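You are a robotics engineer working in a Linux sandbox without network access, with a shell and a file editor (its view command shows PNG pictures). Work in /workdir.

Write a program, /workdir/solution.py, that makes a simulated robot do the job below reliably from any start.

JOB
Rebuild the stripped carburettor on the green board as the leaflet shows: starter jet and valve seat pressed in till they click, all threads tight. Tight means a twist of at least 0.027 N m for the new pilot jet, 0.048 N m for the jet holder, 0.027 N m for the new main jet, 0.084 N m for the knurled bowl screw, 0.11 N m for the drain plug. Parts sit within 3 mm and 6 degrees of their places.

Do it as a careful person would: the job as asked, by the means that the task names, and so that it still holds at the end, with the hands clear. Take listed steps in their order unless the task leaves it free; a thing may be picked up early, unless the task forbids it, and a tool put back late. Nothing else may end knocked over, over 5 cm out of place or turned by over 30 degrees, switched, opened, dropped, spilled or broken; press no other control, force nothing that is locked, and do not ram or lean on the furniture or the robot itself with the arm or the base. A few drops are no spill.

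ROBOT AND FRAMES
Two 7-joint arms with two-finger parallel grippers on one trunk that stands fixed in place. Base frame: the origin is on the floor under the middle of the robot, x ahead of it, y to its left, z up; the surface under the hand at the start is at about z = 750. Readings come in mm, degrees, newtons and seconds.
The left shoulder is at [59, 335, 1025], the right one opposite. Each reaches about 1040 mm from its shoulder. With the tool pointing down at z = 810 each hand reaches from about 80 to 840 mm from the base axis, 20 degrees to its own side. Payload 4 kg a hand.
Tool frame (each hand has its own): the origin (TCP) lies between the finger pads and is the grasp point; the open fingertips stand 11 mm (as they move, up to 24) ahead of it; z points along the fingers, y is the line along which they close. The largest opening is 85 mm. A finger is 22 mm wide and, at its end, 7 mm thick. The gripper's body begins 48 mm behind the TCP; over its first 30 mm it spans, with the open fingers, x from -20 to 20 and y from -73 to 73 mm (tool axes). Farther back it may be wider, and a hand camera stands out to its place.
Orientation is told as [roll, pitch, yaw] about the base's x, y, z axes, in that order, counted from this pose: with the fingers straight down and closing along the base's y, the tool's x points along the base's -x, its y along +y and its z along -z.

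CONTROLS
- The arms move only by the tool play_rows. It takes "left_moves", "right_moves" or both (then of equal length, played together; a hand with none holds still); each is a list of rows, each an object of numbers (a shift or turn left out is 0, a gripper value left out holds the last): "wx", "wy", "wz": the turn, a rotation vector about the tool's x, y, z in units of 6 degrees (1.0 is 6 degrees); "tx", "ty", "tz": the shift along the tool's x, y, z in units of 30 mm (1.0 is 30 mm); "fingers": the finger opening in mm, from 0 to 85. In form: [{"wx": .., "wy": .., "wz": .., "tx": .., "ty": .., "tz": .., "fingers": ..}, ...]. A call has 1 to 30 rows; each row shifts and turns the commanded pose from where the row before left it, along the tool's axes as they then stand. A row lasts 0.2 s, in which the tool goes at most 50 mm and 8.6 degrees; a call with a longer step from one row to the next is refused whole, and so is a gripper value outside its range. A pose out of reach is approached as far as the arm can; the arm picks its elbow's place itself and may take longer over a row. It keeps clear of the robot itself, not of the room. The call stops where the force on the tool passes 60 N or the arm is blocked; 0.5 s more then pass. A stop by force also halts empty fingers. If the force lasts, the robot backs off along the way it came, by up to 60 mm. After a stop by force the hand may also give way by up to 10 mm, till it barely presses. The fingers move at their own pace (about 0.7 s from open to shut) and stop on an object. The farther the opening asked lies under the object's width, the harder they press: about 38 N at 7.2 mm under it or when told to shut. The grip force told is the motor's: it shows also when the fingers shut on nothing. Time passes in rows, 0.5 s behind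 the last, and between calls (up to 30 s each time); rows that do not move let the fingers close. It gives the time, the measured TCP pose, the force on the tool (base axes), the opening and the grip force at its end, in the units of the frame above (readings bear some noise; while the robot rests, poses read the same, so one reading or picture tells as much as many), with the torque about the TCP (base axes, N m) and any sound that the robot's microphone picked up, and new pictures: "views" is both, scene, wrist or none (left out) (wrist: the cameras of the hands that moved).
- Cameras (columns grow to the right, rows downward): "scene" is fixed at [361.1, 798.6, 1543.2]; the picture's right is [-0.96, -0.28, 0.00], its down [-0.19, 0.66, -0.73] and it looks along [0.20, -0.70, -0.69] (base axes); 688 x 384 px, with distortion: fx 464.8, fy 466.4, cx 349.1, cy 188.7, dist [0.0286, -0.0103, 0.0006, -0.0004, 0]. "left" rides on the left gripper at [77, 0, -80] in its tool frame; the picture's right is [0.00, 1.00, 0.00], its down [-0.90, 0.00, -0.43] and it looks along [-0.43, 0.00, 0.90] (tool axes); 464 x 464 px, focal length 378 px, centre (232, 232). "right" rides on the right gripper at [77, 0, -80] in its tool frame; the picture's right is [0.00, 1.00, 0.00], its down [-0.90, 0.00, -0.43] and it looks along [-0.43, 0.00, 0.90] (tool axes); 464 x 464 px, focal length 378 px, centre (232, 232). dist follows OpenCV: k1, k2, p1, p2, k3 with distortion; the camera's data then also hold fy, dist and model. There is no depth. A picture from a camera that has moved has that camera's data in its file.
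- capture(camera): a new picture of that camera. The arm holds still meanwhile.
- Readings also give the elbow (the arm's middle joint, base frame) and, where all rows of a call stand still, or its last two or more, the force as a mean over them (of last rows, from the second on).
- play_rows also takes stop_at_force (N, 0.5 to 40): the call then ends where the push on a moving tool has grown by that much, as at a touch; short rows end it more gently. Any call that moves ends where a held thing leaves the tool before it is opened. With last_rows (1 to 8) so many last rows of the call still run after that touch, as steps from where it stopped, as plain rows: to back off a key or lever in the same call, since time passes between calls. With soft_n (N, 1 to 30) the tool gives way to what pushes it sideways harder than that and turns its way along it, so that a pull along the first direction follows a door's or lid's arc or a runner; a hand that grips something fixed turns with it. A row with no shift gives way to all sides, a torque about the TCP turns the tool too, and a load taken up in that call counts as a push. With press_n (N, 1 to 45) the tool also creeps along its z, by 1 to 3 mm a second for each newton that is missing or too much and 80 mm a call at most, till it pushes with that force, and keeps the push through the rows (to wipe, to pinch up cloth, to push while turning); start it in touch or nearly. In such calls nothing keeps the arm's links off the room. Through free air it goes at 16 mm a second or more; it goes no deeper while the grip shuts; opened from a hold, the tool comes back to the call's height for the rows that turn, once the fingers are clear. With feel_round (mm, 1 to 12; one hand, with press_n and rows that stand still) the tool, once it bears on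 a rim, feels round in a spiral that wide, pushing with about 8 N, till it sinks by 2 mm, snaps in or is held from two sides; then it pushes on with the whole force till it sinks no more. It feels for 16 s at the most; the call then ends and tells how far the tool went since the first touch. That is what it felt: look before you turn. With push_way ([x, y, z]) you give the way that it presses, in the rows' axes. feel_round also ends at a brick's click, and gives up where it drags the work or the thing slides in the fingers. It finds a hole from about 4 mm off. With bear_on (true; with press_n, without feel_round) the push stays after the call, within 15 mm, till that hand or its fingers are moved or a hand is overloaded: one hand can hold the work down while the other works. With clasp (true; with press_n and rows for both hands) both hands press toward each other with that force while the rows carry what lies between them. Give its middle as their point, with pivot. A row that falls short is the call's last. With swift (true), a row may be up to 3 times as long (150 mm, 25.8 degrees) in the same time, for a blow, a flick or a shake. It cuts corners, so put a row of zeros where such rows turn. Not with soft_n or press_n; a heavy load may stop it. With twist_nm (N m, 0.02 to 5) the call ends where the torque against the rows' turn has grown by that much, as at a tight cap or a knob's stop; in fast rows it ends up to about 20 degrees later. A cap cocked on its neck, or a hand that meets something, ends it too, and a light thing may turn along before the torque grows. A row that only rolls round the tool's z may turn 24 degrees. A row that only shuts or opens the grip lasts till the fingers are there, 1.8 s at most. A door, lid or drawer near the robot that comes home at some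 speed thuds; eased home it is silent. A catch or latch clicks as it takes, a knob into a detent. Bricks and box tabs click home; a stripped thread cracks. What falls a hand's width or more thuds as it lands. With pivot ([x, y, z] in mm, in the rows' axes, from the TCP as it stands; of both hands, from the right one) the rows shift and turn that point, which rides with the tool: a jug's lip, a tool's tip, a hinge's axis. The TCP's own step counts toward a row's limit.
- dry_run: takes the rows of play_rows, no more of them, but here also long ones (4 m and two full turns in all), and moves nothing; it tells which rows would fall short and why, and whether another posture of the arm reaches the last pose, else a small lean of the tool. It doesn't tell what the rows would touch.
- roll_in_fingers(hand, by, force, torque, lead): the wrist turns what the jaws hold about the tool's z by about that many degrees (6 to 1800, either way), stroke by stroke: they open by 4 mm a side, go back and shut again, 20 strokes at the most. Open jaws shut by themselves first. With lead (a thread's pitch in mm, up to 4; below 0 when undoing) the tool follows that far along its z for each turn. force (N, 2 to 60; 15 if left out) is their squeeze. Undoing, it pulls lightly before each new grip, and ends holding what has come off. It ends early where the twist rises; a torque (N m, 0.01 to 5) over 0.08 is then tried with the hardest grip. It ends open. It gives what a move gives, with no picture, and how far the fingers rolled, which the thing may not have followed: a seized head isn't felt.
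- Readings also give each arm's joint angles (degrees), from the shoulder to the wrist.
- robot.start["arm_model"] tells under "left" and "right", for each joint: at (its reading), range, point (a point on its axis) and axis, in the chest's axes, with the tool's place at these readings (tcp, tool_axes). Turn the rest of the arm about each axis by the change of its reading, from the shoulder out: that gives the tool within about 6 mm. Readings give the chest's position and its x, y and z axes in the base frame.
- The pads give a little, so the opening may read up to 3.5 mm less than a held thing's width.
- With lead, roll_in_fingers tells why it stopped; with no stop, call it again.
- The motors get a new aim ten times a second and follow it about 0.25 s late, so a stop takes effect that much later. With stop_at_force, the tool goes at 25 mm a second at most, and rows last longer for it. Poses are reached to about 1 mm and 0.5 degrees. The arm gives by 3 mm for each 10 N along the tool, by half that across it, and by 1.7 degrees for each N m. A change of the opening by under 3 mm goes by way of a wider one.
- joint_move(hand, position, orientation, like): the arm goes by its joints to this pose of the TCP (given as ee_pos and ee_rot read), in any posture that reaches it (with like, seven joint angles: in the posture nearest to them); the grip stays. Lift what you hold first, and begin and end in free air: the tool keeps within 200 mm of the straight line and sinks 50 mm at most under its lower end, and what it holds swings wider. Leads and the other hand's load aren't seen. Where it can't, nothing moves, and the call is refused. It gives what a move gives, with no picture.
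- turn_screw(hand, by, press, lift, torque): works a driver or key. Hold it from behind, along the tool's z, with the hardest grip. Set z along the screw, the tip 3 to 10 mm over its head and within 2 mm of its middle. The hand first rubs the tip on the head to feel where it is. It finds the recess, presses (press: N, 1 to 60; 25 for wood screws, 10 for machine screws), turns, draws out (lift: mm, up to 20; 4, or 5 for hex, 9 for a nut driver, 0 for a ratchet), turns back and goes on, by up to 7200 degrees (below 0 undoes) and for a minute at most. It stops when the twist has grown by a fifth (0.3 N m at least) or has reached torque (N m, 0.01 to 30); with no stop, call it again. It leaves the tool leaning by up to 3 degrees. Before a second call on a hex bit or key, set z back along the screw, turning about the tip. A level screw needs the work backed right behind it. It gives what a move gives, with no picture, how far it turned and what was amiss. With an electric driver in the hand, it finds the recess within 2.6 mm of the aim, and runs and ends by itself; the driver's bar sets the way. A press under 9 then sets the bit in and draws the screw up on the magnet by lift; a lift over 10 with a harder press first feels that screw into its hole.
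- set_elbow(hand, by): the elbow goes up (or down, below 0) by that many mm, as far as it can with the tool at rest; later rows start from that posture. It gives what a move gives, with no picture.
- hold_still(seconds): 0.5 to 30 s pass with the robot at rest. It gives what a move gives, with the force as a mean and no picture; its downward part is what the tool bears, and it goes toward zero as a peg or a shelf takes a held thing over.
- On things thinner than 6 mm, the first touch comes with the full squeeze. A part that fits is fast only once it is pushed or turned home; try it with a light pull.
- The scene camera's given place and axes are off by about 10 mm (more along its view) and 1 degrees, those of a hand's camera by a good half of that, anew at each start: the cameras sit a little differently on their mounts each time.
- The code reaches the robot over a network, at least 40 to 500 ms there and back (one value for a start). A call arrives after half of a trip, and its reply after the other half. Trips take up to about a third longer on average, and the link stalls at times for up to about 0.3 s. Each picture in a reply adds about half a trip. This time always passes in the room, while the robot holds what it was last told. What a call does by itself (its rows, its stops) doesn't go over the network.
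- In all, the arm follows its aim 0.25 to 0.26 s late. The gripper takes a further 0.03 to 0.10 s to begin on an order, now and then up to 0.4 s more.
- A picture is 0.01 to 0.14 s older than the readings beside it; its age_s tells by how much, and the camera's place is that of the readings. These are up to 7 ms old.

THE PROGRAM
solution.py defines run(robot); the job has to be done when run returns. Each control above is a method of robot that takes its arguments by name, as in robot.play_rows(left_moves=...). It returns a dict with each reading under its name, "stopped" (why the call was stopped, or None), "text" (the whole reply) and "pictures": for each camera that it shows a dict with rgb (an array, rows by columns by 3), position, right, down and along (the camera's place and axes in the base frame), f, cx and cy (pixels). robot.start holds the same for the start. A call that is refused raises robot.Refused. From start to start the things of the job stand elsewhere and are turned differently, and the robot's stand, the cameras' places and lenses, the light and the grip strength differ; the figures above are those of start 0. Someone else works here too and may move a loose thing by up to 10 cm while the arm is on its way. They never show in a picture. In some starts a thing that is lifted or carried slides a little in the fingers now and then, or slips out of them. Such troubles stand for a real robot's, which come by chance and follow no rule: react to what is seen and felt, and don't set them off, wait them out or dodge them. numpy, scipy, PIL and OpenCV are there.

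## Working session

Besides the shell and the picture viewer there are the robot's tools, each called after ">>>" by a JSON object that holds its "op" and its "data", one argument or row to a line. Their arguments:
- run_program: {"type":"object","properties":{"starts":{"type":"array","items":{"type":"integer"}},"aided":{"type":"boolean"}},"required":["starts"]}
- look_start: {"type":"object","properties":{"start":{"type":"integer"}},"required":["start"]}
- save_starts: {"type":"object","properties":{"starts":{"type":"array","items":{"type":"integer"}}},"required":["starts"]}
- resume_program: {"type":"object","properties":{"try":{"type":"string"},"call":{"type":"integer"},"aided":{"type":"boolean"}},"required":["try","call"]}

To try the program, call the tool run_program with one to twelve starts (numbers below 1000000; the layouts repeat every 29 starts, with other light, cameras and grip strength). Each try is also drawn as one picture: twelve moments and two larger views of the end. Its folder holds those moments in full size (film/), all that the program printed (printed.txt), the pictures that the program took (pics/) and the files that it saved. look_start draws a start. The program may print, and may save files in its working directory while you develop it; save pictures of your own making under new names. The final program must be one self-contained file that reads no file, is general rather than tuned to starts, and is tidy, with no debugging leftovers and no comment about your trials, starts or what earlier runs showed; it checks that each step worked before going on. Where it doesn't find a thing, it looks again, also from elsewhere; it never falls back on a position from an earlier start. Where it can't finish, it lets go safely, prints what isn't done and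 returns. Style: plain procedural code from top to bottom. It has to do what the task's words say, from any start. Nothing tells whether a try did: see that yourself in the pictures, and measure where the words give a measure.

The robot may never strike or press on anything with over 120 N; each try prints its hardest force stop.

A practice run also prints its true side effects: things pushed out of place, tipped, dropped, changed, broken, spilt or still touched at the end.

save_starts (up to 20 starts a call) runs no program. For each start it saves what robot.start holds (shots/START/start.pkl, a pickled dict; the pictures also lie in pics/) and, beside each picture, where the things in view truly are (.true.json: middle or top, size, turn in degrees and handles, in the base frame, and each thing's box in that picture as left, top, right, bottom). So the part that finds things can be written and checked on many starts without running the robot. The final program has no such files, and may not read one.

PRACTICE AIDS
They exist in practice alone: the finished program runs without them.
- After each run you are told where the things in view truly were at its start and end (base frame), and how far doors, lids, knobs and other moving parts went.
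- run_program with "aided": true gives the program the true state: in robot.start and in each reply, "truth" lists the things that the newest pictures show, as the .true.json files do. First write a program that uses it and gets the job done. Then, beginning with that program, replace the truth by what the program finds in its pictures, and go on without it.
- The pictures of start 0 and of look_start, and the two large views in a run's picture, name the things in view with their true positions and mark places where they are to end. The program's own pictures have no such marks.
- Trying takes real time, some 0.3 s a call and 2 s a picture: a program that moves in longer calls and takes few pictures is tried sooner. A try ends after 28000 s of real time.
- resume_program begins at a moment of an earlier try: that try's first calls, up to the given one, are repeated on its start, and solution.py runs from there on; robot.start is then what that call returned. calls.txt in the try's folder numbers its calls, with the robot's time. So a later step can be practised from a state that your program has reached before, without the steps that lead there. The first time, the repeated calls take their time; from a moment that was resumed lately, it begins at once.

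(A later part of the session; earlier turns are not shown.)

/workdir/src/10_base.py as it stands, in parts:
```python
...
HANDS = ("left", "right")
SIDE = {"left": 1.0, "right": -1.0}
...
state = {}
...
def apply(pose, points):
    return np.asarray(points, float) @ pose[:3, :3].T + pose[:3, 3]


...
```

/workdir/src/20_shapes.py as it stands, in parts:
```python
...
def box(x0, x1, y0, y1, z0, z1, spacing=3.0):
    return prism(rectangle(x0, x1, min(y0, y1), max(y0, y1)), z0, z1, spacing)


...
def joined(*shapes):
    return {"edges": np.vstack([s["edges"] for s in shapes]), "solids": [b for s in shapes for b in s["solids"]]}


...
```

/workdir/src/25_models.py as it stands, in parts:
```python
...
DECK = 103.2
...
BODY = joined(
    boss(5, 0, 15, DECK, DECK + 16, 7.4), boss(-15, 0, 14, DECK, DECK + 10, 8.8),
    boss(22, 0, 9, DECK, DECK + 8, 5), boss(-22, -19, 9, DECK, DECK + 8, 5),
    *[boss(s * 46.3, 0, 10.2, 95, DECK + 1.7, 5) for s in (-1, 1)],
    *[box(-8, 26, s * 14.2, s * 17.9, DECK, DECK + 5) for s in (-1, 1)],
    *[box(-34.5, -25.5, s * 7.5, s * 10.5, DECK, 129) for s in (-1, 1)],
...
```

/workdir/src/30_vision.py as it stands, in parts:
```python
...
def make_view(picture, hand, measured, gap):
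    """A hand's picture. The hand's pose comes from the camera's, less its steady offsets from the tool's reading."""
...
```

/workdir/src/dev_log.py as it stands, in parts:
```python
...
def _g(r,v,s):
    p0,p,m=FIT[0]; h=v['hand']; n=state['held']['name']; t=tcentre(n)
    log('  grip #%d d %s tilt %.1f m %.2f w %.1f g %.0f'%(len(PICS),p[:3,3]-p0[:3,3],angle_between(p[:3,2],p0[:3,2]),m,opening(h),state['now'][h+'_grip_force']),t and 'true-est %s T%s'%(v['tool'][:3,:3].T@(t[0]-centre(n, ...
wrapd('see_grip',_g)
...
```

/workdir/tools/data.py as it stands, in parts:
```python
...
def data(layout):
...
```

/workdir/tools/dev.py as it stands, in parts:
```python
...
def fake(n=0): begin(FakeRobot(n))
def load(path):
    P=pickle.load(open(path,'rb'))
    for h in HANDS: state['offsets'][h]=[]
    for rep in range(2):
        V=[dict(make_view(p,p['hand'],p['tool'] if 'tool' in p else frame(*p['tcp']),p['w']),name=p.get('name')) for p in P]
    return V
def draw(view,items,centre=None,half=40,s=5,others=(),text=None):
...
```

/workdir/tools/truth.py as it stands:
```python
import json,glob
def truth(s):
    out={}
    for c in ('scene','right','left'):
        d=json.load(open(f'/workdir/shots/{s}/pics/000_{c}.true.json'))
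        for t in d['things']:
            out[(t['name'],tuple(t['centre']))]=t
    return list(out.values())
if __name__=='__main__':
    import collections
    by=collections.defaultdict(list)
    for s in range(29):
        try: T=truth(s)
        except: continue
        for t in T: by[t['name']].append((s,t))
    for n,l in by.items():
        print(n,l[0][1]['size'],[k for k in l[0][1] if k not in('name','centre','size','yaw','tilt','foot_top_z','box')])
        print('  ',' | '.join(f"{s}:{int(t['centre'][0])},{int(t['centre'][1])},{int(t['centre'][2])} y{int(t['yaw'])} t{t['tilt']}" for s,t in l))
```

```bash
cd /workdir; f(){ awk -v a=$2 -v b=$3 '$2>a && $2<b' runs/027_start$1/joints.txt | sed 's/\] \[[^]]*\] \([0-9.]*\) \[/] w\1 [/' | cut -c1-170; echo; }; f 291 302 313; f 296 230 244; f 302 212 225; f 291 494 511; f 290 488 510;  f 302 356 369
```

```text
right 302.1 [591.5, -19.5, 928.4] [-0.1, -0.3, -165.4] w11.1 [0.3, 0.5, -0.8] [0.0, -0.02, 0.0]
right 305.8 [597.3, -18.2, 933.1] [-0.1, 0.1, 89.9] w0.0 [0.4, 0.3, -0.1] [-0.01, 0.0, 0.01]
right 306.6 [595.9, -18.2, 921.9] [-0.1, 0.1, 90.0] w0.0 [-0.3, -0.8, 0.6] [0.03, 0.0, -0.04]
right 307.5 [595.8, -18.8, 920.7] [-0.1, 0.1, 90.0] w0.0 [0.3, -0.3, -0.2] [0.01, 0.0, -0.01]
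right 309.7 [595.7, -17.2, 915.9] [-0.1, 0.1, 90.0] w0.0 [-0.5, 0.1, 1.0] [-0.02, 0.0, 0.01]
right 312.0 [595.6, -17.3, 915.7] [-0.6, -0.2, 90.0] w0.0 [-4.6, -2.5, 15.9] [0.0, -0.02, 0.04]
right 312.8 [597.4, -17.5, 929.9] [-0.1, 0.1, 90.0] w0.0 [0.1, -1.0, -0.5] [0.0, -0.03, -0.02]

left 230.7 [573.2, 52.6, 927.2] [0.0, 0.1, 163.8] w10.7 [0.1, -0.3, 0.7] [-0.01, 0.0, 0.01]
left 235.0 [578.7, 51.8, 933.9] [0.2, -0.1, 60.1] w0.0 [-0.6, 0.2, 0.3] [-0.02, -0.01, -0.02]
left 236.1 [576.7, 50.9, 919.9] [0.0, 0.1, 60.2] w0.0 [0.8, -0.4, 0.8] [0.05, 0.0, 0.03]
left 237.2 [578.2, 51.3, 920.1] [0.0, 0.2, 60.2] w0.0 [0.5, -0.1, -0.6] [-0.02, 0.0, 0.03]
left 240.1 [578.5, 51.2, 916.1] [0.0, 0.2, 60.2] w0.0 [-0.6, 0.4, 0.9] [0.0, 0.01, 0.0]
left 242.6 [578.4, 51.2, 916.0] [-0.5, 0.1, 60.2] w0.0 [-7.3, 3.0, 15.7] [0.05, -0.03, 0.01]
left 243.7 [579.2, 52.4, 932.8] [-0.1, 0.2, 60.2] w0.0 [0.0, 0.6, -0.8] [0.0, 0.0, 0.0]

left 212.5 [589.9, 30.6, 928.3] [0.5, 0.2, -165.1] w11.0 [0.6, 0.4, -1.2] [-0.01, 0.0, -0.02]
left 216.7 [597.0, 32.1, 932.4] [0.0, -0.1, 90.0] w0.0 [0.2, 0.7, 1.1] [0.0, 0.0, 0.0]
left 217.7 [595.6, 31.7, 921.8] [0.0, -0.1, 90.1] w0.0 [0.1, -1.5, 0.5] [-0.01, -0.05, -0.03]
left 218.7 [596.1, 32.3, 920.0] [0.3, 0.3, 90.1] w0.0 [-0.4, 0.2, 0.1] [-0.02, -0.03, 0.01]
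left 221.0 [596.5, 32.6, 915.9] [0.3, 0.3, 90.1] w0.0 [0.2, 0.2, 1.3] [0.0, -0.01, 0.0]
left 223.4 [596.5, 32.5, 915.8] [-0.2, 0.4, 90.2] w0.0 [-5.1, 2.8, 15.1] [0.09, -0.03, 0.01]
left 224.4 [596.9, 31.8, 930.2] [0.0, 0.2, 90.2] w0.0 [0.1, 1.2, -1.4] [-0.02, 0.03, 0.02]

right 494.6 [616.4, -28.2, 931.1] [0.1, 0.0, 89.1] w16.0 [0.0, 0.2, 0.4] [-0.03, 0.04, 0.02]
right 501.9 [615.7, -24.2, 928.4] [-0.1, -0.1, -31.4] w0.1 [-0.9, -1.0, -0.9] [-0.01, -0.01, 0.01]
right 503.4 [616.6, -24.0, 928.8] [0.1, -0.2, 0.2] w0.1 [0.1, 0.5, 0.3] [0.01, -0.02, 0.01]
right 504.3 [614.6, -24.5, 917.2] [-0.3, 0.2, 0.2] w0.1 [-0.1, -0.2, -0.5] [-0.01, -0.02, 0.01]
right 505.2 [616.0, -24.6, 916.7] [0.0, -0.1, 0.1] w0.1 [-0.4, 0.1, 0.4] [0.0, -0.01, 0.01]
right 507.1 [616.1, -24.5, 915.6] [0.0, -0.1, 0.1] w0.1 [0.7, -0.5, -0.1] [-0.01, -0.01, -0.02]
right 509.4 [616.0, -24.4, 915.4] [0.4, -0.6, 0.1] w0.1 [-3.6, -3.0, 14.9] [0.08, -0.05, 0.01]
right 510.3 [616.8, -24.5, 929.2] [0.1, -0.3, 0.1] w0.1 [0.5, -0.3, -0.3] [0.03, 0.02, 0.04]

right 488.9 [519.3, -31.6, 928.9] [0.2, -0.2, -29.8] w15.5 [-0.5, 0.4, -0.5] [-0.04, 0.0, 0.01]
right 490.9 [525.8, -33.6, 928.5] [-0.1, -0.1, 0.1] w0.1 [-0.2, 0.3, -0.3] [0.0, 0.05, -0.01]
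right 491.8 [522.7, -31.2, 917.2] [-0.2, -0.1, 0.0] w0.1 [-0.9, -0.2, 0.3] [-0.03, 0.0, -0.01]
right 492.7 [524.8, -33.6, 916.5] [0.1, 0.4, 0.0] w0.1 [-0.2, -0.2, 0.5] [-0.01, 0.03, 0.0]
right 493.7 [523.7, -33.3, 916.6] [0.3, -0.3, 0.0] w0.1 [0.4, -0.4, 0.8] [-0.02, -0.02, 0.03]
right 495.8 [524.2, -31.6, 910.5] [0.3, -0.2, 0.0] w0.1 [-1.6, 1.6, -0.7] [0.07, 0.04, -0.01]
right 498.2 [525.0, -31.6, 908.8] [0.5, -0.5, 0.0] w0.1 [-3.9, 0.0, 15.6] [0.01, 0.15, -0.02]
right 499.3 [523.8, -34.3, 923.0] [0.1, -0.3, 0.0] w0.1 [0.3, -0.4, 0.4] [0.0, -0.02, 0.01]
right 500.2 [523.1, -33.0, 962.4] [0.2, -0.3, 0.0] w0.1 [0.2, 0.3, 1.0] [0.02, 0.0, 0.01]
right 502.0 [522.1, -30.3, 930.8] [0.1, 0.1, -30.0] w16.0 [-1.0, 1.2, 0.9] [0.02, 0.0, 0.0]
right 502.9 [521.3, -32.2, 908.7] [0.1, 0.1, -29.9] w16.0 [-0.1, 0.3, -0.5] [0.04, -0.01, -0.01]
right 504.1 [521.2, -32.4, 908.5] [0.0, 0.1, -29.9] w16.0 [0.3, 0.4, -0.2] [-0.03, -0.03, 0.02]
right 505.0 [521.6, -31.1, 905.5] [0.1, 0.1, -29.9] w16.0 [-1.0, 1.3, 2.0] [0.02, -0.02, -0.01]
right 506.1 [520.8, -32.1, 902.7] [0.5, -0.3, -29.6] w16.0 [-0.1, 0.0, 0.1] [0.02, -0.01, -0.02]
right 507.0 [521.5, -30.4, 905.1] [0.0, 0.2, -29.6] w16.0 [0.6, -0.2, -0.9] [0.01, -0.02, 0.0]
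right 507.9 [520.7, -31.7, 903.8] [0.4, -0.3, -30.1] w16.0 [0.2, 0.0, 0.2] [-0.01, 0.01, 0.02]
right 509.3 [521.0, -31.3, 904.1] [0.5, -0.3, -30.1] w10.9 [0.1, 0.2, 0.4] [0.01, -0.01, -0.04]

left 356.8 [615.4, 22.4, 926.7] [-0.2, -0.2, 90.1] w15.9 [0.5, 0.0, 0.0] [0.0, 0.02, 0.0]
left 360.5 [615.8, 23.9, 929.7] [0.0, 0.1, -0.2] w0.0 [0.1, 0.2, -0.8] [-0.01, 0.01, 0.01]
left 361.5 [614.3, 25.1, 916.6] [0.0, 0.1, 0.0] w0.0 [1.2, -0.5, -0.1] [0.01, -0.05, 0.0]
left 362.5 [615.6, 24.7, 917.5] [0.0, 0.1, -0.1] w0.0 [0.3, -0.1, -0.5] [0.07, 0.01, 0.01]
left 364.6 [615.9, 25.1, 915.1] [0.1, 0.2, -0.1] w0.0 [0.4, 0.2, 0.3] [0.01, 0.0, 0.02]
left 367.0 [615.4, 23.2, 909.0] [-0.1, -0.1, 0.0] w0.0 [-5.1, 2.4, 14.7] [0.05, 0.11, 0.04]
left 368.0 [616.6, 24.2, 922.0] [0.0, 0.1, 0.0] w0.0 [1.0, -0.2, -0.3] [0.04, -0.01, 0.01]
```

```bash
cd /workdir; export OMP_NUM_THREADS=1 OPENBLAS_NUM_THREADS=1; cat >> tools/dev.py <<'E'
def run_views(d):
    d=sorted(glob.glob(f'/workdir/runs/*_start{d}'))[-1] if isinstance(d,int) else '/workdir/runs/'+d
    D=pickle.load(open(d+'/data.pkl','rb')); fake(0); P=D['pics']
    chest=np.array(D['start']['chest position']); state['shoulder']={h:chest+[59.,335.*SIDE[h],0] for h in HANDS}
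    for p in P: p['rgb']=cv2.imdecode(p['png'],1)
    for rep in range(2): V=[dict(make_view(p,p['hand'],p['tool'],p['w']),p=p) for p in P]
    return [None]+V
def at(v):
    p=v['p']; state.update(body=p['body'],board=p['board'],mount=p['mount'],held=p['held'],fitted=p['fitted'],guesses=list(p['guesses'])); return v
E
cat > /tmp/b.py <<'E'
exec(open('/workdir/tools/dev.py').read())
V=run_views(302); ims=[]
for i in (23,24,29,30):
    v=at(V[i]); c=apply(state['body'],[-22,-5,DECK+18])
    ims+= [draw(v,[],c,60,4)]
for i in (23,24,29,30):
    v=at(V[i]); c=apply(state['body'],[-22,-5,DECK+18])
    ims+= [draw(v,[(BODY,state['body'])],c,60,4)]
cv2.imwrite('v/a.png',np.vstack([np.hstack(ims[:4]),np.hstack(ims[4:])]))
E
python3 /tmp/b.py
```

```text
(no output)
```

View /workdir/v/a.png

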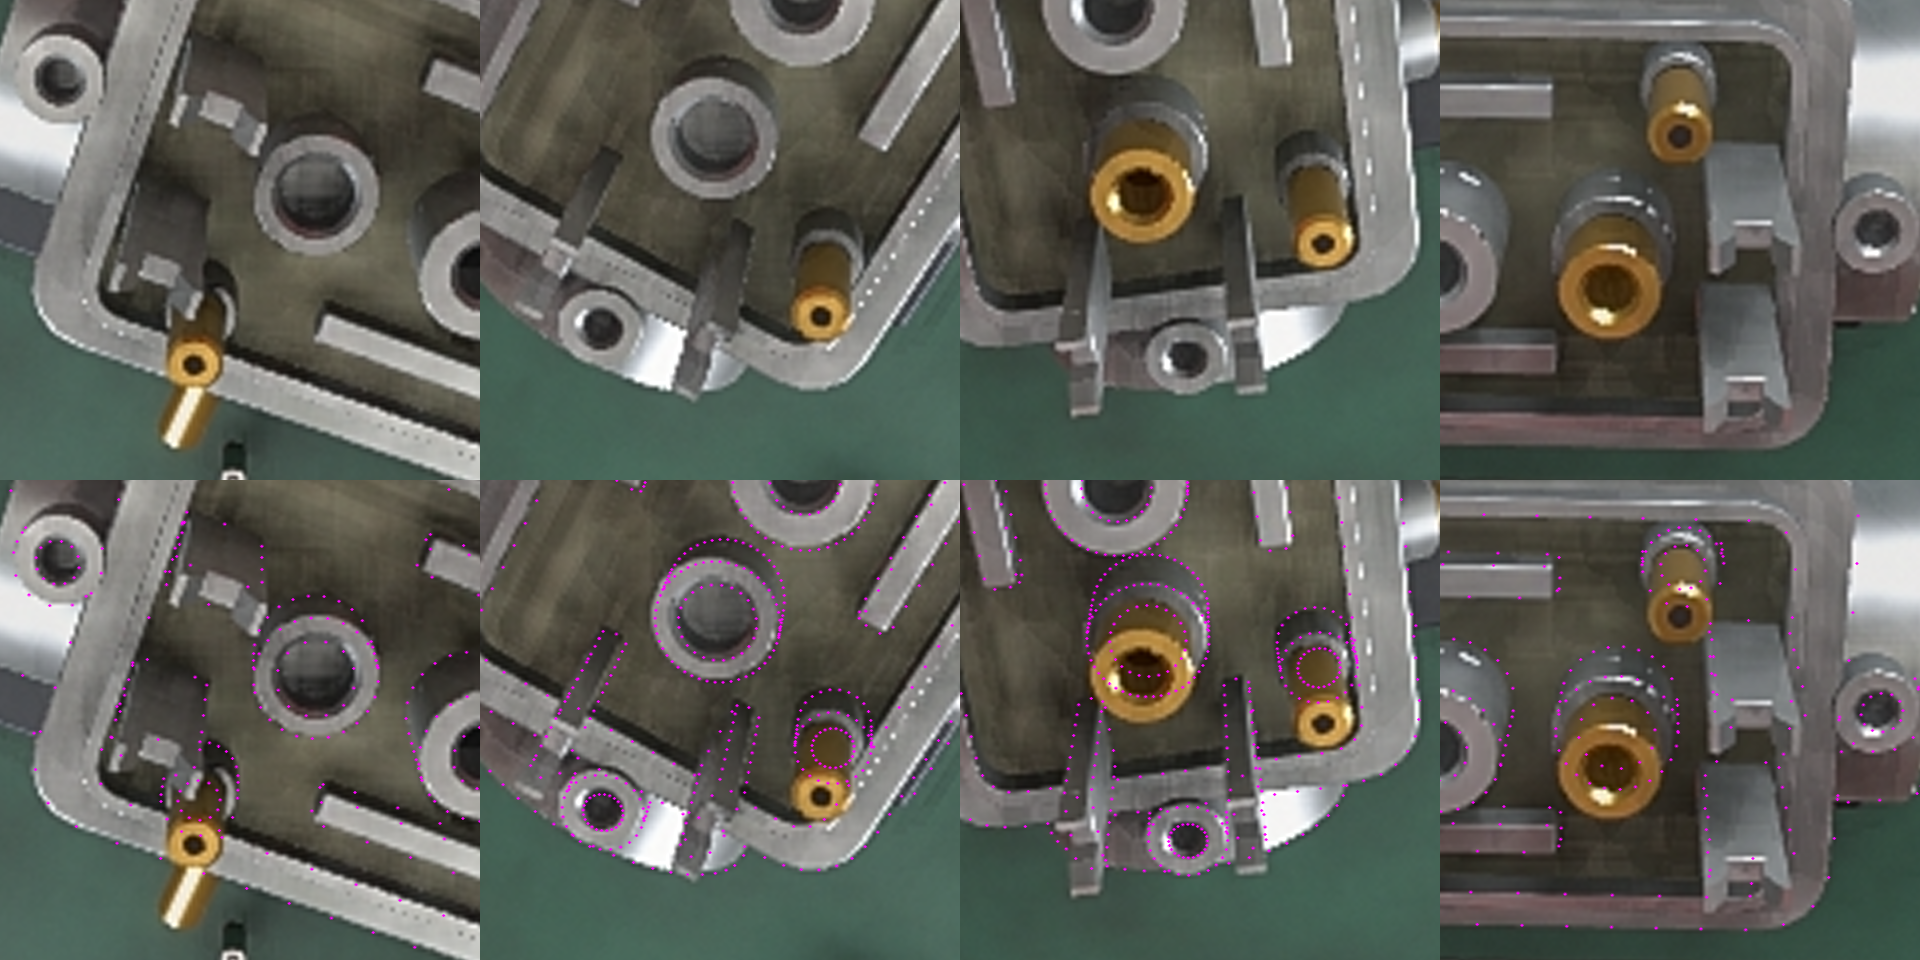

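```bash
cd /workdir; export OMP_NUM_THREADS=1 OPENBLAS_NUM_THREADS=1; cat > /tmp/b.py <<'E'
exec(open('/workdir/tools/dev.py').read())
V=run_views(302); ims=[]
def post(h):
    return joined(*[box(x0,x1,s*7.5,s*10.5,DECK+h-.1,DECK+h,.5) for s in(-1,1) for x0,x1 in((-34.5,-33.5),(-26.5,-25.5))])
for h in (32,37):
  for i in (23,24,29,30):
    v=at(V[i]); c=apply(state['body'],[-30,0,DECK+30])
    ims+= [draw(v,[(post(h),state['body'])],c,48,5)]
cv2.imwrite('v/a.png',np.vstack([np.hstack(ims[:4]),np.hstack(ims[4:])]))
E
python3 /tmp/b.py
```

```text
(no output)
```

View /workdir/v/a.png

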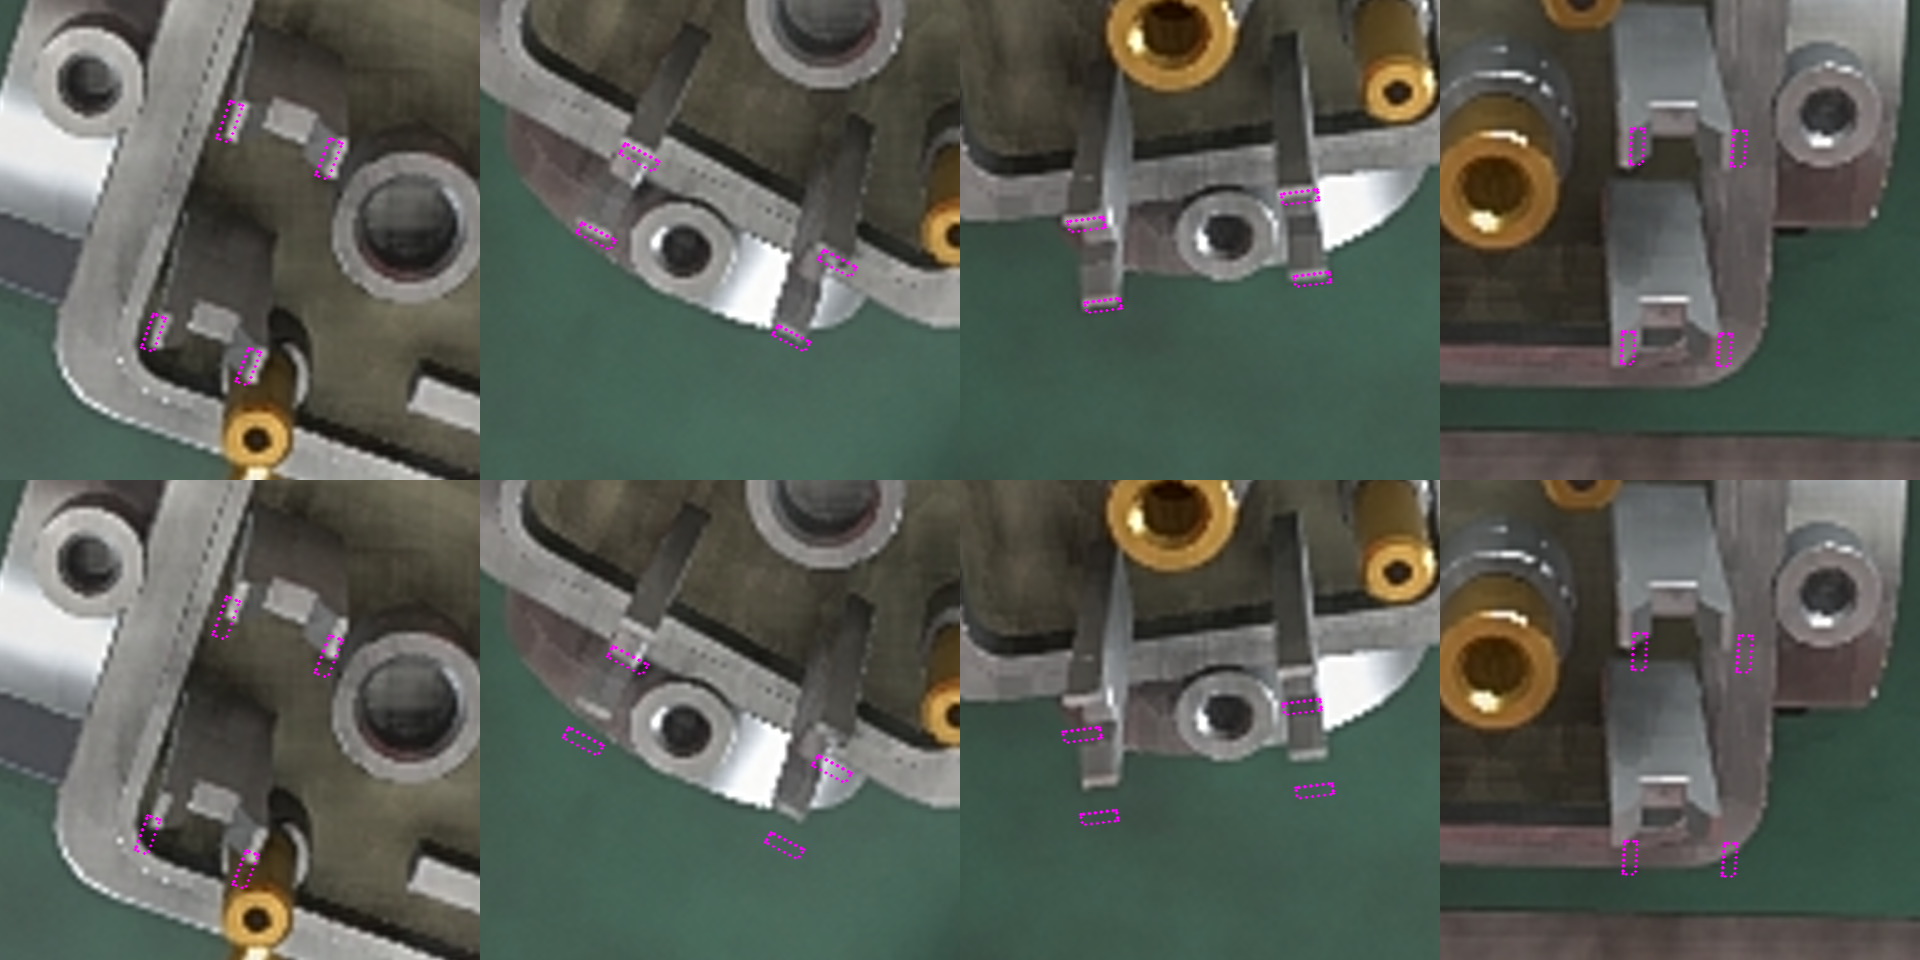

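```bash
cd /workdir; for s in 297; do W=200 ./lg $s | grep -v "calibrate\|survey\|search" | sed 's/^ //; s/true-est/te/' ; done
```

```text
== /workdir/runs/027_start297
52.0 body (([676.9, 65.8, 762.2]), -88) 0.54 (([677., 62., 830.]), 0, -88.0)
52.0 carry body [-60. -20. 0.] 0
105.2 body #20 d [-2.9 0.2 -0.] 0.4 m 0.73
105.2 carried [0.1 2.9 -0.] 0.4
112.0 inspect #22 twin float -> twin float 0.64 [511. 407.8 762.6] | true (([511., 407., 762.]), 0, -134.0)
112.0 TAKE twin float left cost 2.1 lean 0 u 36 grip [8. 0. 29.9] 
126.8 PRINT Trouble with the twin float: the fingers did not get it.
137.2 body #24 d [0.2 0.1 0.1] -0.1 m 0.64
142.7 inspect #26 twin float -> | true (([567., 439., 762.]), 0, -134.0)
148.2 inspect #28 twin float -> | true (([567., 439., 762.]), 0, -134.0)
208.9 inspect #46 twin float -> twin float 0.59 [567.1 439.2 762.3] | true (([567., 439., 762.]), 0, -134.0)
208.9 TAKE twin float left cost 2.4 lean 0 u 215 grip [8. 0. 29.9] 
221.5 grip #47 d [-0.5 0. 0.1] tilt 1.8 m 0.65 w 44.6 g 21 te [-0. -0.2 0.7] T0
226.8 grip #48 d [0.1 -0. 0.] tilt 0.1 m 0.63 w 44.6 g 21 te [0.8 -0.3 0.7] T2
226.8 body #48 d [-0.1 0.2 0.1] 0.1 m 0.69
235.6 advance True foot [0.2 1.4 10.1] F [-0.2 -0.9 1.2]
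236.9 grip #49 d [-0.1 -0. 0.] tilt 0.0 m 0.63 w 44.6 g 20 te [0.6 0.1 0.4] T2
236.9 body #49 d [0. 0.1 0.] 0.0 m 0.64
245.0 advance False foot [-1.3 0. 5.8] F [0. 0.2 3.7]
245.0 release foot [-1.3 0. 5.8] [0. 0.2 3.7]
252.3 body #51 d [-0.1 -0.1 -0.] 0.0 m 0.68
252.3 seen #51 twin float merit 0.60 miss [-0.1 0.1 0.1] tilt 1.3 yaw -0 true miss [-0.3 -0. -0.9] T0
265.6 inspect #53 gasket -> gasket 1.11 [654.6 -80.5 772.] | true (([655., -80., 772.]), 0, -90.0)
265.6 TAKE gasket right cost 4.1 lean 1 u 67 grip [0. 0. 16.] 
278.9 grip #54 d [-1.1 0.2 0.6] tilt 0.5 m 0.74 w 58.7 g 21 te [0. -0.2 -1.] T1
286.6 grip #55 d [0.2 -0.5 0.1] tilt 0.3 m 0.75 w 58.7 g 21 te [0.4 0.3 -0.7] T0
286.6 body #55 d [-0.2 -0. -0.] -0.0 m 0.51
296.2 advance True foot [0.7 -0.7 3.3] F [0.5 0.6 0.7]
296.2 release foot [0.7 -0.7 3.3] [0.5 0.6 0.7]
302.7 body #57 d [0.1 -0.2 -0.] -0.1 m 0.55
302.7 seen #57 gasket merit 0.61 miss [0.3 -0.3 1.2] tilt 2.0 yaw -0 true miss [-0.2 0.1 0.5] T0
314.3 inspect #59 float bowl -> float bowl 0.63 [637. 212.9 785.8] | true (([637., 213., 786.]), 0, -10.0)
314.3 TAKE float bowl left cost 2.1 lean 0 u 182 grip [0. 0. 39.3] 
330.4 grip #60 d [-0.3 -0. 0.4] tilt 0.1 m 0.56 w 58.0 g 21 te [0.3 -0.2 -0.7] T1
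335.1 grip #61 d [-0. 0.2 0.] tilt 0.3 m 0.56 w 58.0 g 21 te [0.6 0.2 -0.2] T1
335.1 body #61 d [-0. 0.1 0.] 0.1 m 0.58
345.2 advance False foot [-0.3 0.3 2.7] F [0.1 0.8 2.5]
345.2 release foot [-0.3 0.3 2.7] [0.1 0.8 2.5]
352.4 body #63 d [-0.1 -0.1 0.] 0.0 m 0.57
352.4 seen #63 float bowl merit 0.63 miss [0.5 -0.4 0.4] tilt 0.5 yaw 0 true miss [-0.1 0.1 0.8] T0
366.0 inspect #65 first screw -> first screw 0.87 [674.7 -162.5 793.4] | true None
366.0 TAKE first screw right cost 3.1 lean 0 u 194 grip [0. 0. 74.4] 
378.7 grip #66 d [-1.1 0.6 -0.] tilt 1.6 m 0.54 w 12.8 g 21 None
382.2 grip #67 d [-1.1 -0.2 -0.] tilt 1.0 m 0.66 w 12.8 g 21 None
382.2 body #67 d [-0.3 0.2 -0.1] 0.0 m 0.57
388.1 advance True foot [46.8 -0.1 41.7] F [0.1 -0.5 0.9]
389.0 grip #68 d [-0.6 -0.1 0.] tilt 0.6 m 0.73 w 12.8 g 21 None
389.0 body #68 d [0.1 0.2 -0.1] 0.0 m 0.56
395.4 advance True foot [46.9 -1.4 41.7] F [0.1 0.7 0.7]
396.2 grip #69 d [0. 0. 0.1] tilt 0.1 m 0.73 w 12.8 g 20 None
396.2 body #69 d [-0. -0.1 -0.] -0.0 m 0.58
402.5 advance True foot [47.2 0.6 41.7] F [0.8 -0.6 -0.3]
403.4 grip #70 d [-0.9 -0.2 -0.] tilt 1.0 m 0.65 w 12.8 g 20 None
403.4 body #70 d [0.2 -0.1 -0.1] 0.1 m 0.55
410.1 advance True foot [45.5 -0.4 41.9] F [-0.5 -0.1 0.5]
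410.9 grip #71 d [-0.9 -0.1 -0.] tilt 0.8 m 0.70 w 12.8 g 21 None
410.9 body #71 d [-0.3 -0. -0.] -0.1 m 0.58
416.9 advance True foot [47.2 -0.4 41.8] F [-0.9 -0.6 0.6]
417.8 grip #72 d [-0.6 -0.1 0.] tilt 0.5 m 0.74 w 12.8 g 21 None
417.8 body #72 d [0. 0.2 0.] 0.1 m 0.57
424.1 advance True foot [46.5 -1.3 41.6] F [-0.1 0.2 1.7]
425.0 PRINT Trouble with the first screw: it does not go in.
435.3 advance True foot [214.7 45.6 -55.9] F [-1.1 -0.1 0.8]
435.3 release foot [214.7 45.6 -55.9] [-1.1 -0.1 0.8]
444.0 body #74 d [-0.2 0. 0.] 0.1 m 0.53
449.7 inspect #76 first screw -> | true None
472.1 Traceback (most recent call last):
File "solution.py", line 1762, in run
try: _run(robot)
~~~~^^^^^^^
File "solution.py", line 1676, in run
if not fit_part(name):
~~~~~~~~^^^^^^
File "solution.py", line 1819, in fit_part
return _fp(name) if list(PLACES).index(name)>=7 else True
~~~^^^^^^
File "solution.py", line 1626, in fit_part
insert(fetch(name))
~~~~~^^^^^^
File "solution.py", line 1496, in fetch
pose = find(name)
File "solution.py", line 1145, in find
~~~~~~^^^^^^^^^^^^^^^^^^^^^^^^^^^^^^^^^^^^^^^^^^^^^
File "solution.py", line 1702, in g
r=f(*a,**k)
heights, size, radius, count = SIGHTING[name]
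~~~~~~~~^^^^^^
KeyError: 'first screw'

472.1 end real 719 cpu 60 pics 82
```

```bash
cd /workdir; for s in 293 294 301 303 307 312 317; do W=170 ./lg $s | grep  "==\|seen\|strokes\|HEARD\|STOP\|carr\|end real" | sed 's/^ //; s/true-est/te/; s/merit //; s/true miss/T/' ; done
```

```text
== /workdir/runs/027_start293
119.2 carry body [-30. -10. 0.] 0
146.5 carried [2.8 3. 0.] 0.0
185.4 seen #29 twin float 0.63 miss [0.7 0.3 0.2] tilt 2.0 yaw -0 T [0.2 0.2 -0.7] T0
230.8 seen #35 gasket 0.68 miss [-0.1 0.1 0.8] tilt 1.3 yaw -0 T [0.2 0.3 0.5] T0
272.0 seen #41 float bowl 0.69 miss [0.3 0.2 -0.2] tilt 0.4 yaw -0 T [0.2 0.5 0.8] T0
416.1 strokes 300 300 301 300 301 300 300 128!(-0.03) 6!(-0.10) total 2237
420.4 seen #47 first screw 0.69 miss [0. 0.1 0.6] tilt 0.7 yaw 10 None
565.7 strokes 300 300 300 301 300 301 300(-0.04) 104!(-0.11) 8!(-0.05) total 2214
570.0 seen #53 second screw 0.68 miss [-0.1 -0.4 0.5] tilt 0.4 yaw -7 None
613.5 seen #59 copper washer 0.86 miss [0.4 0.3 0.7] tilt 0.4 yaw 2 T [0.9 -0. 1.] T0
734.6 strokes 230 300 300 300 300 300 96!(-0.11) 4!(-0.11) total 1831
739.2 seen #65 drain plug 0.58 miss [-0.2 -0.3 -0.6] tilt 0.9 yaw -1 T [-0.1 -0.2 -0.1] T0
792.1 seen #72 intake collar 0.68 miss [-1.2 0.4 -0.2] tilt 0.7 yaw -0 T [-0.1 0.2 0.2] T90
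799.8 end real 1413 cpu 58 pics 72
== /workdir/runs/027_start294
106.7 carry body [-70. -20. 0.] -60
132.7 carried [0.9 -0.3 -0.1] 0.2
163.0 seen #29 twin float 0.60 miss [0.8 0.5 0.1] tilt 2.1 yaw -1 T [0. 0.2 -0.5] T0
207.5 seen #35 gasket 0.66 miss [-0.1 -0.1 0.3] tilt 1.1 yaw 0 T [0.3 -0. 0.8] T0
243.0 seen #41 float bowl 0.66 miss [-0.1 0.2 0.5] tilt 0.2 yaw -0 T [0.6 -0.2 1.1] T0
377.2 strokes 300 300 300 301 300 300 300 124!(0.03) 6!(-0.04) total 2232
381.9 seen #47 first screw 0.75 miss [-0.1 -0. 0.6] tilt 0.6 yaw -2 None
523.7 strokes 300 301 300(-0.04) 300 300 300 300 117!(0.00) 7!(-0.05) total 2226
528.2 seen #53 second screw 0.60 miss [0.2 0. 0.3] tilt 0.4 yaw -11 None
562.4 seen #59 copper washer 0.82 miss [0.4 -0.4 0.5] tilt 0.9 yaw -1 T [-0.1 -0.6 1.1] T0
686.5 strokes 230 300 300 300 301(0.04) 300(-0.04) 97!(-0.14) 4!(-0.21) total 1832
690.5 seen #65 drain plug 0.61 miss [-0.2 0. -0.2] tilt 0.2 yaw 44 T [-0.7 -0.2 -0.1] T0
800.6 seen #80 intake collar 0.71 miss [-0.9 -0. -0.3] tilt 0.7 yaw 0 T [-0.6 -0.2 0.6] T90
808.8 end real 1507 cpu 62 pics 80
== /workdir/runs/027_start301
103.0 carry body [-30. -10. 0.] 0
126.1 carried [-0.1 2.1 -0.1] 0.9
251.0 seen #40 twin float 0.59 miss [0.6 -1.2 0.4] tilt 1.6 yaw -0 T [1.6 -0.9 -0.5] T0
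292.9 seen #46 gasket 0.60 miss [0.5 -0.4 0.8] tilt 1.5 yaw -1 T [0.6 0.4 2.] T1
328.6 seen #52 float bowl 0.63 miss [0.4 0.5 1.4] tilt 0.5 yaw -0 T [0.8 -0.7 1.2] T0
464.8 strokes 300 301 301 301 300 300[F6] 300 124!(0.03) 7!(-0.01) total 2234
469.1 seen #58 first screw 0.67 miss [0. -0.2 1.3] tilt 0.7 yaw -7 None
616.3 strokes 300 301 300 300 301 301 301(0.04) 107!(-0.02) 7!(-0.04) total 2217
620.5 seen #66 second screw 0.65 miss [0.3 -0.4 0.3] tilt 0.5 yaw 0 None
655.4 seen #72 copper washer 0.57 miss [-0.2 -0.1 -0.3] tilt 1.2 yaw 3 T [-0.6 1.9 1.2] T5
786.7 strokes 230 301 300 300 300[F6] 300 177!(-0.07) 37!(-0.17) total 1945
791.2 seen #79 drain plug 0.59 miss [0. -0.3 0.3] tilt 0.8 yaw 2 T [0.1 -0.3 -0.3] T0
828.4 seen #85 intake collar 0.67 miss [-2.2 -0.1 -0.6] tilt 0.6 yaw 1 T [0.6 -0.6 -0.] T90
835.4 end real 1521 cpu 50 pics 85
== /workdir/runs/027_start303
105.1 carry body [-50. -20. 0.] 0
125.6 carried [2.4 2. -0.2] -0.4
175.8 seen #29 twin float 0.58 miss [0.3 0.4 -0.1] tilt 0.2 yaw 0 T [0.4 0.2 -0.6] T0
213.2 seen #35 gasket 0.65 miss [0.1 0.3 0.6] tilt 1.1 yaw 0 T [0.2 -0.2 0.8] T0
255.2 seen #41 float bowl 0.66 miss [-0.5 0.4 0.3] tilt 0.1 yaw -0 T [-0.7 0.1 1.1] T0
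392.7 strokes 300 301 300 300 301 300 300 114!(-0.03) 9!(-0.04) total 2224
397.4 seen #47 first screw 0.59 miss [-0.2 0.1 0.5] tilt 0.8 yaw -3 None
540.1 strokes 300 300 300 301 301 300 300 116!(-0.05) 7!(-0.03) total 2226
544.5 seen #53 second screw 0.67 miss [0.2 -0.3 1.4] tilt 0.6 yaw 3 None
576.2 seen #59 copper washer 0.82 miss [-0.3 -0.1 -0.1] tilt 0.4 yaw 2 T [-0.8 -0.2 1.2] T0
690.0 strokes 230 300 300 300 300(-0.04) 301 96!(-0.13) 5!(-0.17) total 1833
694.4 seen #65 drain plug 0.59 miss [0.7 -0. 0.2] tilt 0.7 yaw 28 T [0.2 0. -0.4] T0
737.1 seen #71 intake collar 0.79 miss [-1. -0.4 -0.8] tilt 0.8 yaw 0 T [-1. 0.3 0.3] T90
745.0 end real 1288 cpu 50 pics 71
== /workdir/runs/027_start307
113.6 carry body [10. -80. 0.] -30
136.0 carried [-1.5 4.3 -0.2] 0.6
174.6 seen #29 twin float 0.62 miss [-0. 1. -0.1] tilt 1.3 yaw 1 T [0.1 1.7 -0.5] T0
346.8 seen #48 gasket 0.69 miss [0.3 -0.1 0.] tilt 1.2 yaw -0 T [0.5 -0.4 0.3] T0
389.4 seen #54 float bowl 0.64 miss [0.2 0.5 0.2] tilt 0.3 yaw -1 T [0.3 0.9 0.6] T0
532.4 strokes 301 301 300 300 301 301 300 151!(0.04) 31!(0.01) total 2286
537.0 seen #60 first screw 0.71 miss [-0.1 -0.2 0.8] tilt 0.6 yaw 8 None
677.9 strokes 300 301 301 301 301 300 300(0.05) 152!(0.02) 35!(0.02) total 2290
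682.5 seen #66 second screw 0.55 miss [0.1 -0.4 0.4] tilt 0.5 yaw -0 None
718.0 seen #72 copper washer 0.81 miss [0.4 0.2 0.6] tilt 0.4 yaw -1 T [0.1 0.6 1.] T0
834.5 strokes 230 300 300 300 300 301 97!(-0.18) 6!(-0.06) total 1834
839.0 seen #78 drain plug 0.50 miss [-0.1 -0.1 -0.8] tilt 0.6 yaw 32 T [0.4 0.1 -0.3] T0
876.9 seen #84 intake collar 0.74 miss [-0.7 0.4 -0.4] tilt 0.4 yaw -1 T [-0.6 -0.6 0.] T90
886.4 end real 1542 cpu 47 pics 84
== /workdir/runs/027_start312
104.3 carry body [-140. -30. 0.] 0
131.4 carried [3.8 -0.2 -0.] -0.0
177.4 seen #30 twin float 0.62 miss [0.3 0.5 -0.2] tilt 1.0 yaw 0 T [0.3 0.7 -0.6] T0
226.9 seen #36 gasket 0.65 miss [0.4 0.5 -0.7] tilt 0.7 yaw 0 T [-0.4 -0.2 0.7] T0
280.1 seen #42 float bowl 0.66 miss [0.1 0.3 -0.1] tilt 0.0 yaw -0 T [0.6 -0.4 1.] T0
429.0 strokes 300 300 301 300 300 300 300(0.07) 132!(-0.01) 41!(-0.02) total 2274
433.3 seen #48 first screw 0.68 miss [0.2 -0.1 1.3] tilt 0.9 yaw 5 None
602.9 strokes 301 301(-0.05) 300 300 300 300[F6] 300[F9] 165!(0.02) 58!(-0.07) 67!(0.00) 62!(0.00) 36!(-0.01) total 2489
607.6 seen #55 second screw 0.65 miss [0.1 -0.2 0.6] tilt 0.3 yaw -5 None
652.4 seen #61 copper washer 0.72 miss [-0. 0.2 0.8] tilt 0.6 yaw -1 T [0.4 -0.3 1.2] T0
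821.8 strokes 230 300 301 300 300 300 97!(-0.11) 6!(-0.01) total 1834
826.3 seen #71 drain plug 0.56 miss [0.3 -0.2 -0.5] tilt 0.7 yaw 13 T [0.3 0.4 -0.1] T0
874.1 seen #77 intake collar 0.67 miss [-0.6 0. -0.3] tilt 0.7 yaw -0 T [-1.2 0.4 0.4] T90
883.1 end real 1486 cpu 51 pics 77
== /workdir/runs/027_start317
118.3 seen #24 twin float 0.60 miss [0.1 -0.4 -0.8] tilt 0.9 yaw 0 T [-0.4 -0.2 -0.8] T0
168.2 seen #30 gasket 0.70 miss [0.3 0.2 -0.3] tilt 0.3 yaw 0 T [-0.2 0.1 0.3] T0
209.3 seen #36 float bowl 0.64 miss [-0.2 -0.1 -0.] tilt 0.2 yaw 0 T [-0.1 0.1 0.6] T0
343.4 strokes 300 301 301 300 300[F6] 301 301 127!(0.00) 6!(-0.08) total 2237
348.4 seen #42 first screw 0.62 miss [-0.1 0. 0.6] tilt 0.4 yaw 3 None
502.5 strokes 300 300 301 300 300 301 300(0.05) 121!(-0.05) 6!(-0.06) total 2229
507.5 seen #49 second screw 0.67 miss [0. -0.1 0.8] tilt 0.7 yaw 7 None
540.3 seen #55 copper washer 0.72 miss [1.6 -0.9 1.5] tilt 0.5 yaw -0 T [1.6 -0.8 1.] T6
749.3 strokes 230 276 300 300 300 301 121!(-0.13) 5!(-0.13) total 1832
754.2 seen #72 drain plug 0.58 miss [0.1 -0.3 -0.5] tilt 0.9 yaw 44 T [-0.3 0.1 -0.4] T0
798.5 seen #78 intake collar 0.75 miss [-1.2 -0.1 -0.6] tilt 1.3 yaw 0 T [-1. 0.5 0.3] T90
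807.2 end real 1405 cpu 49 pics 78
```

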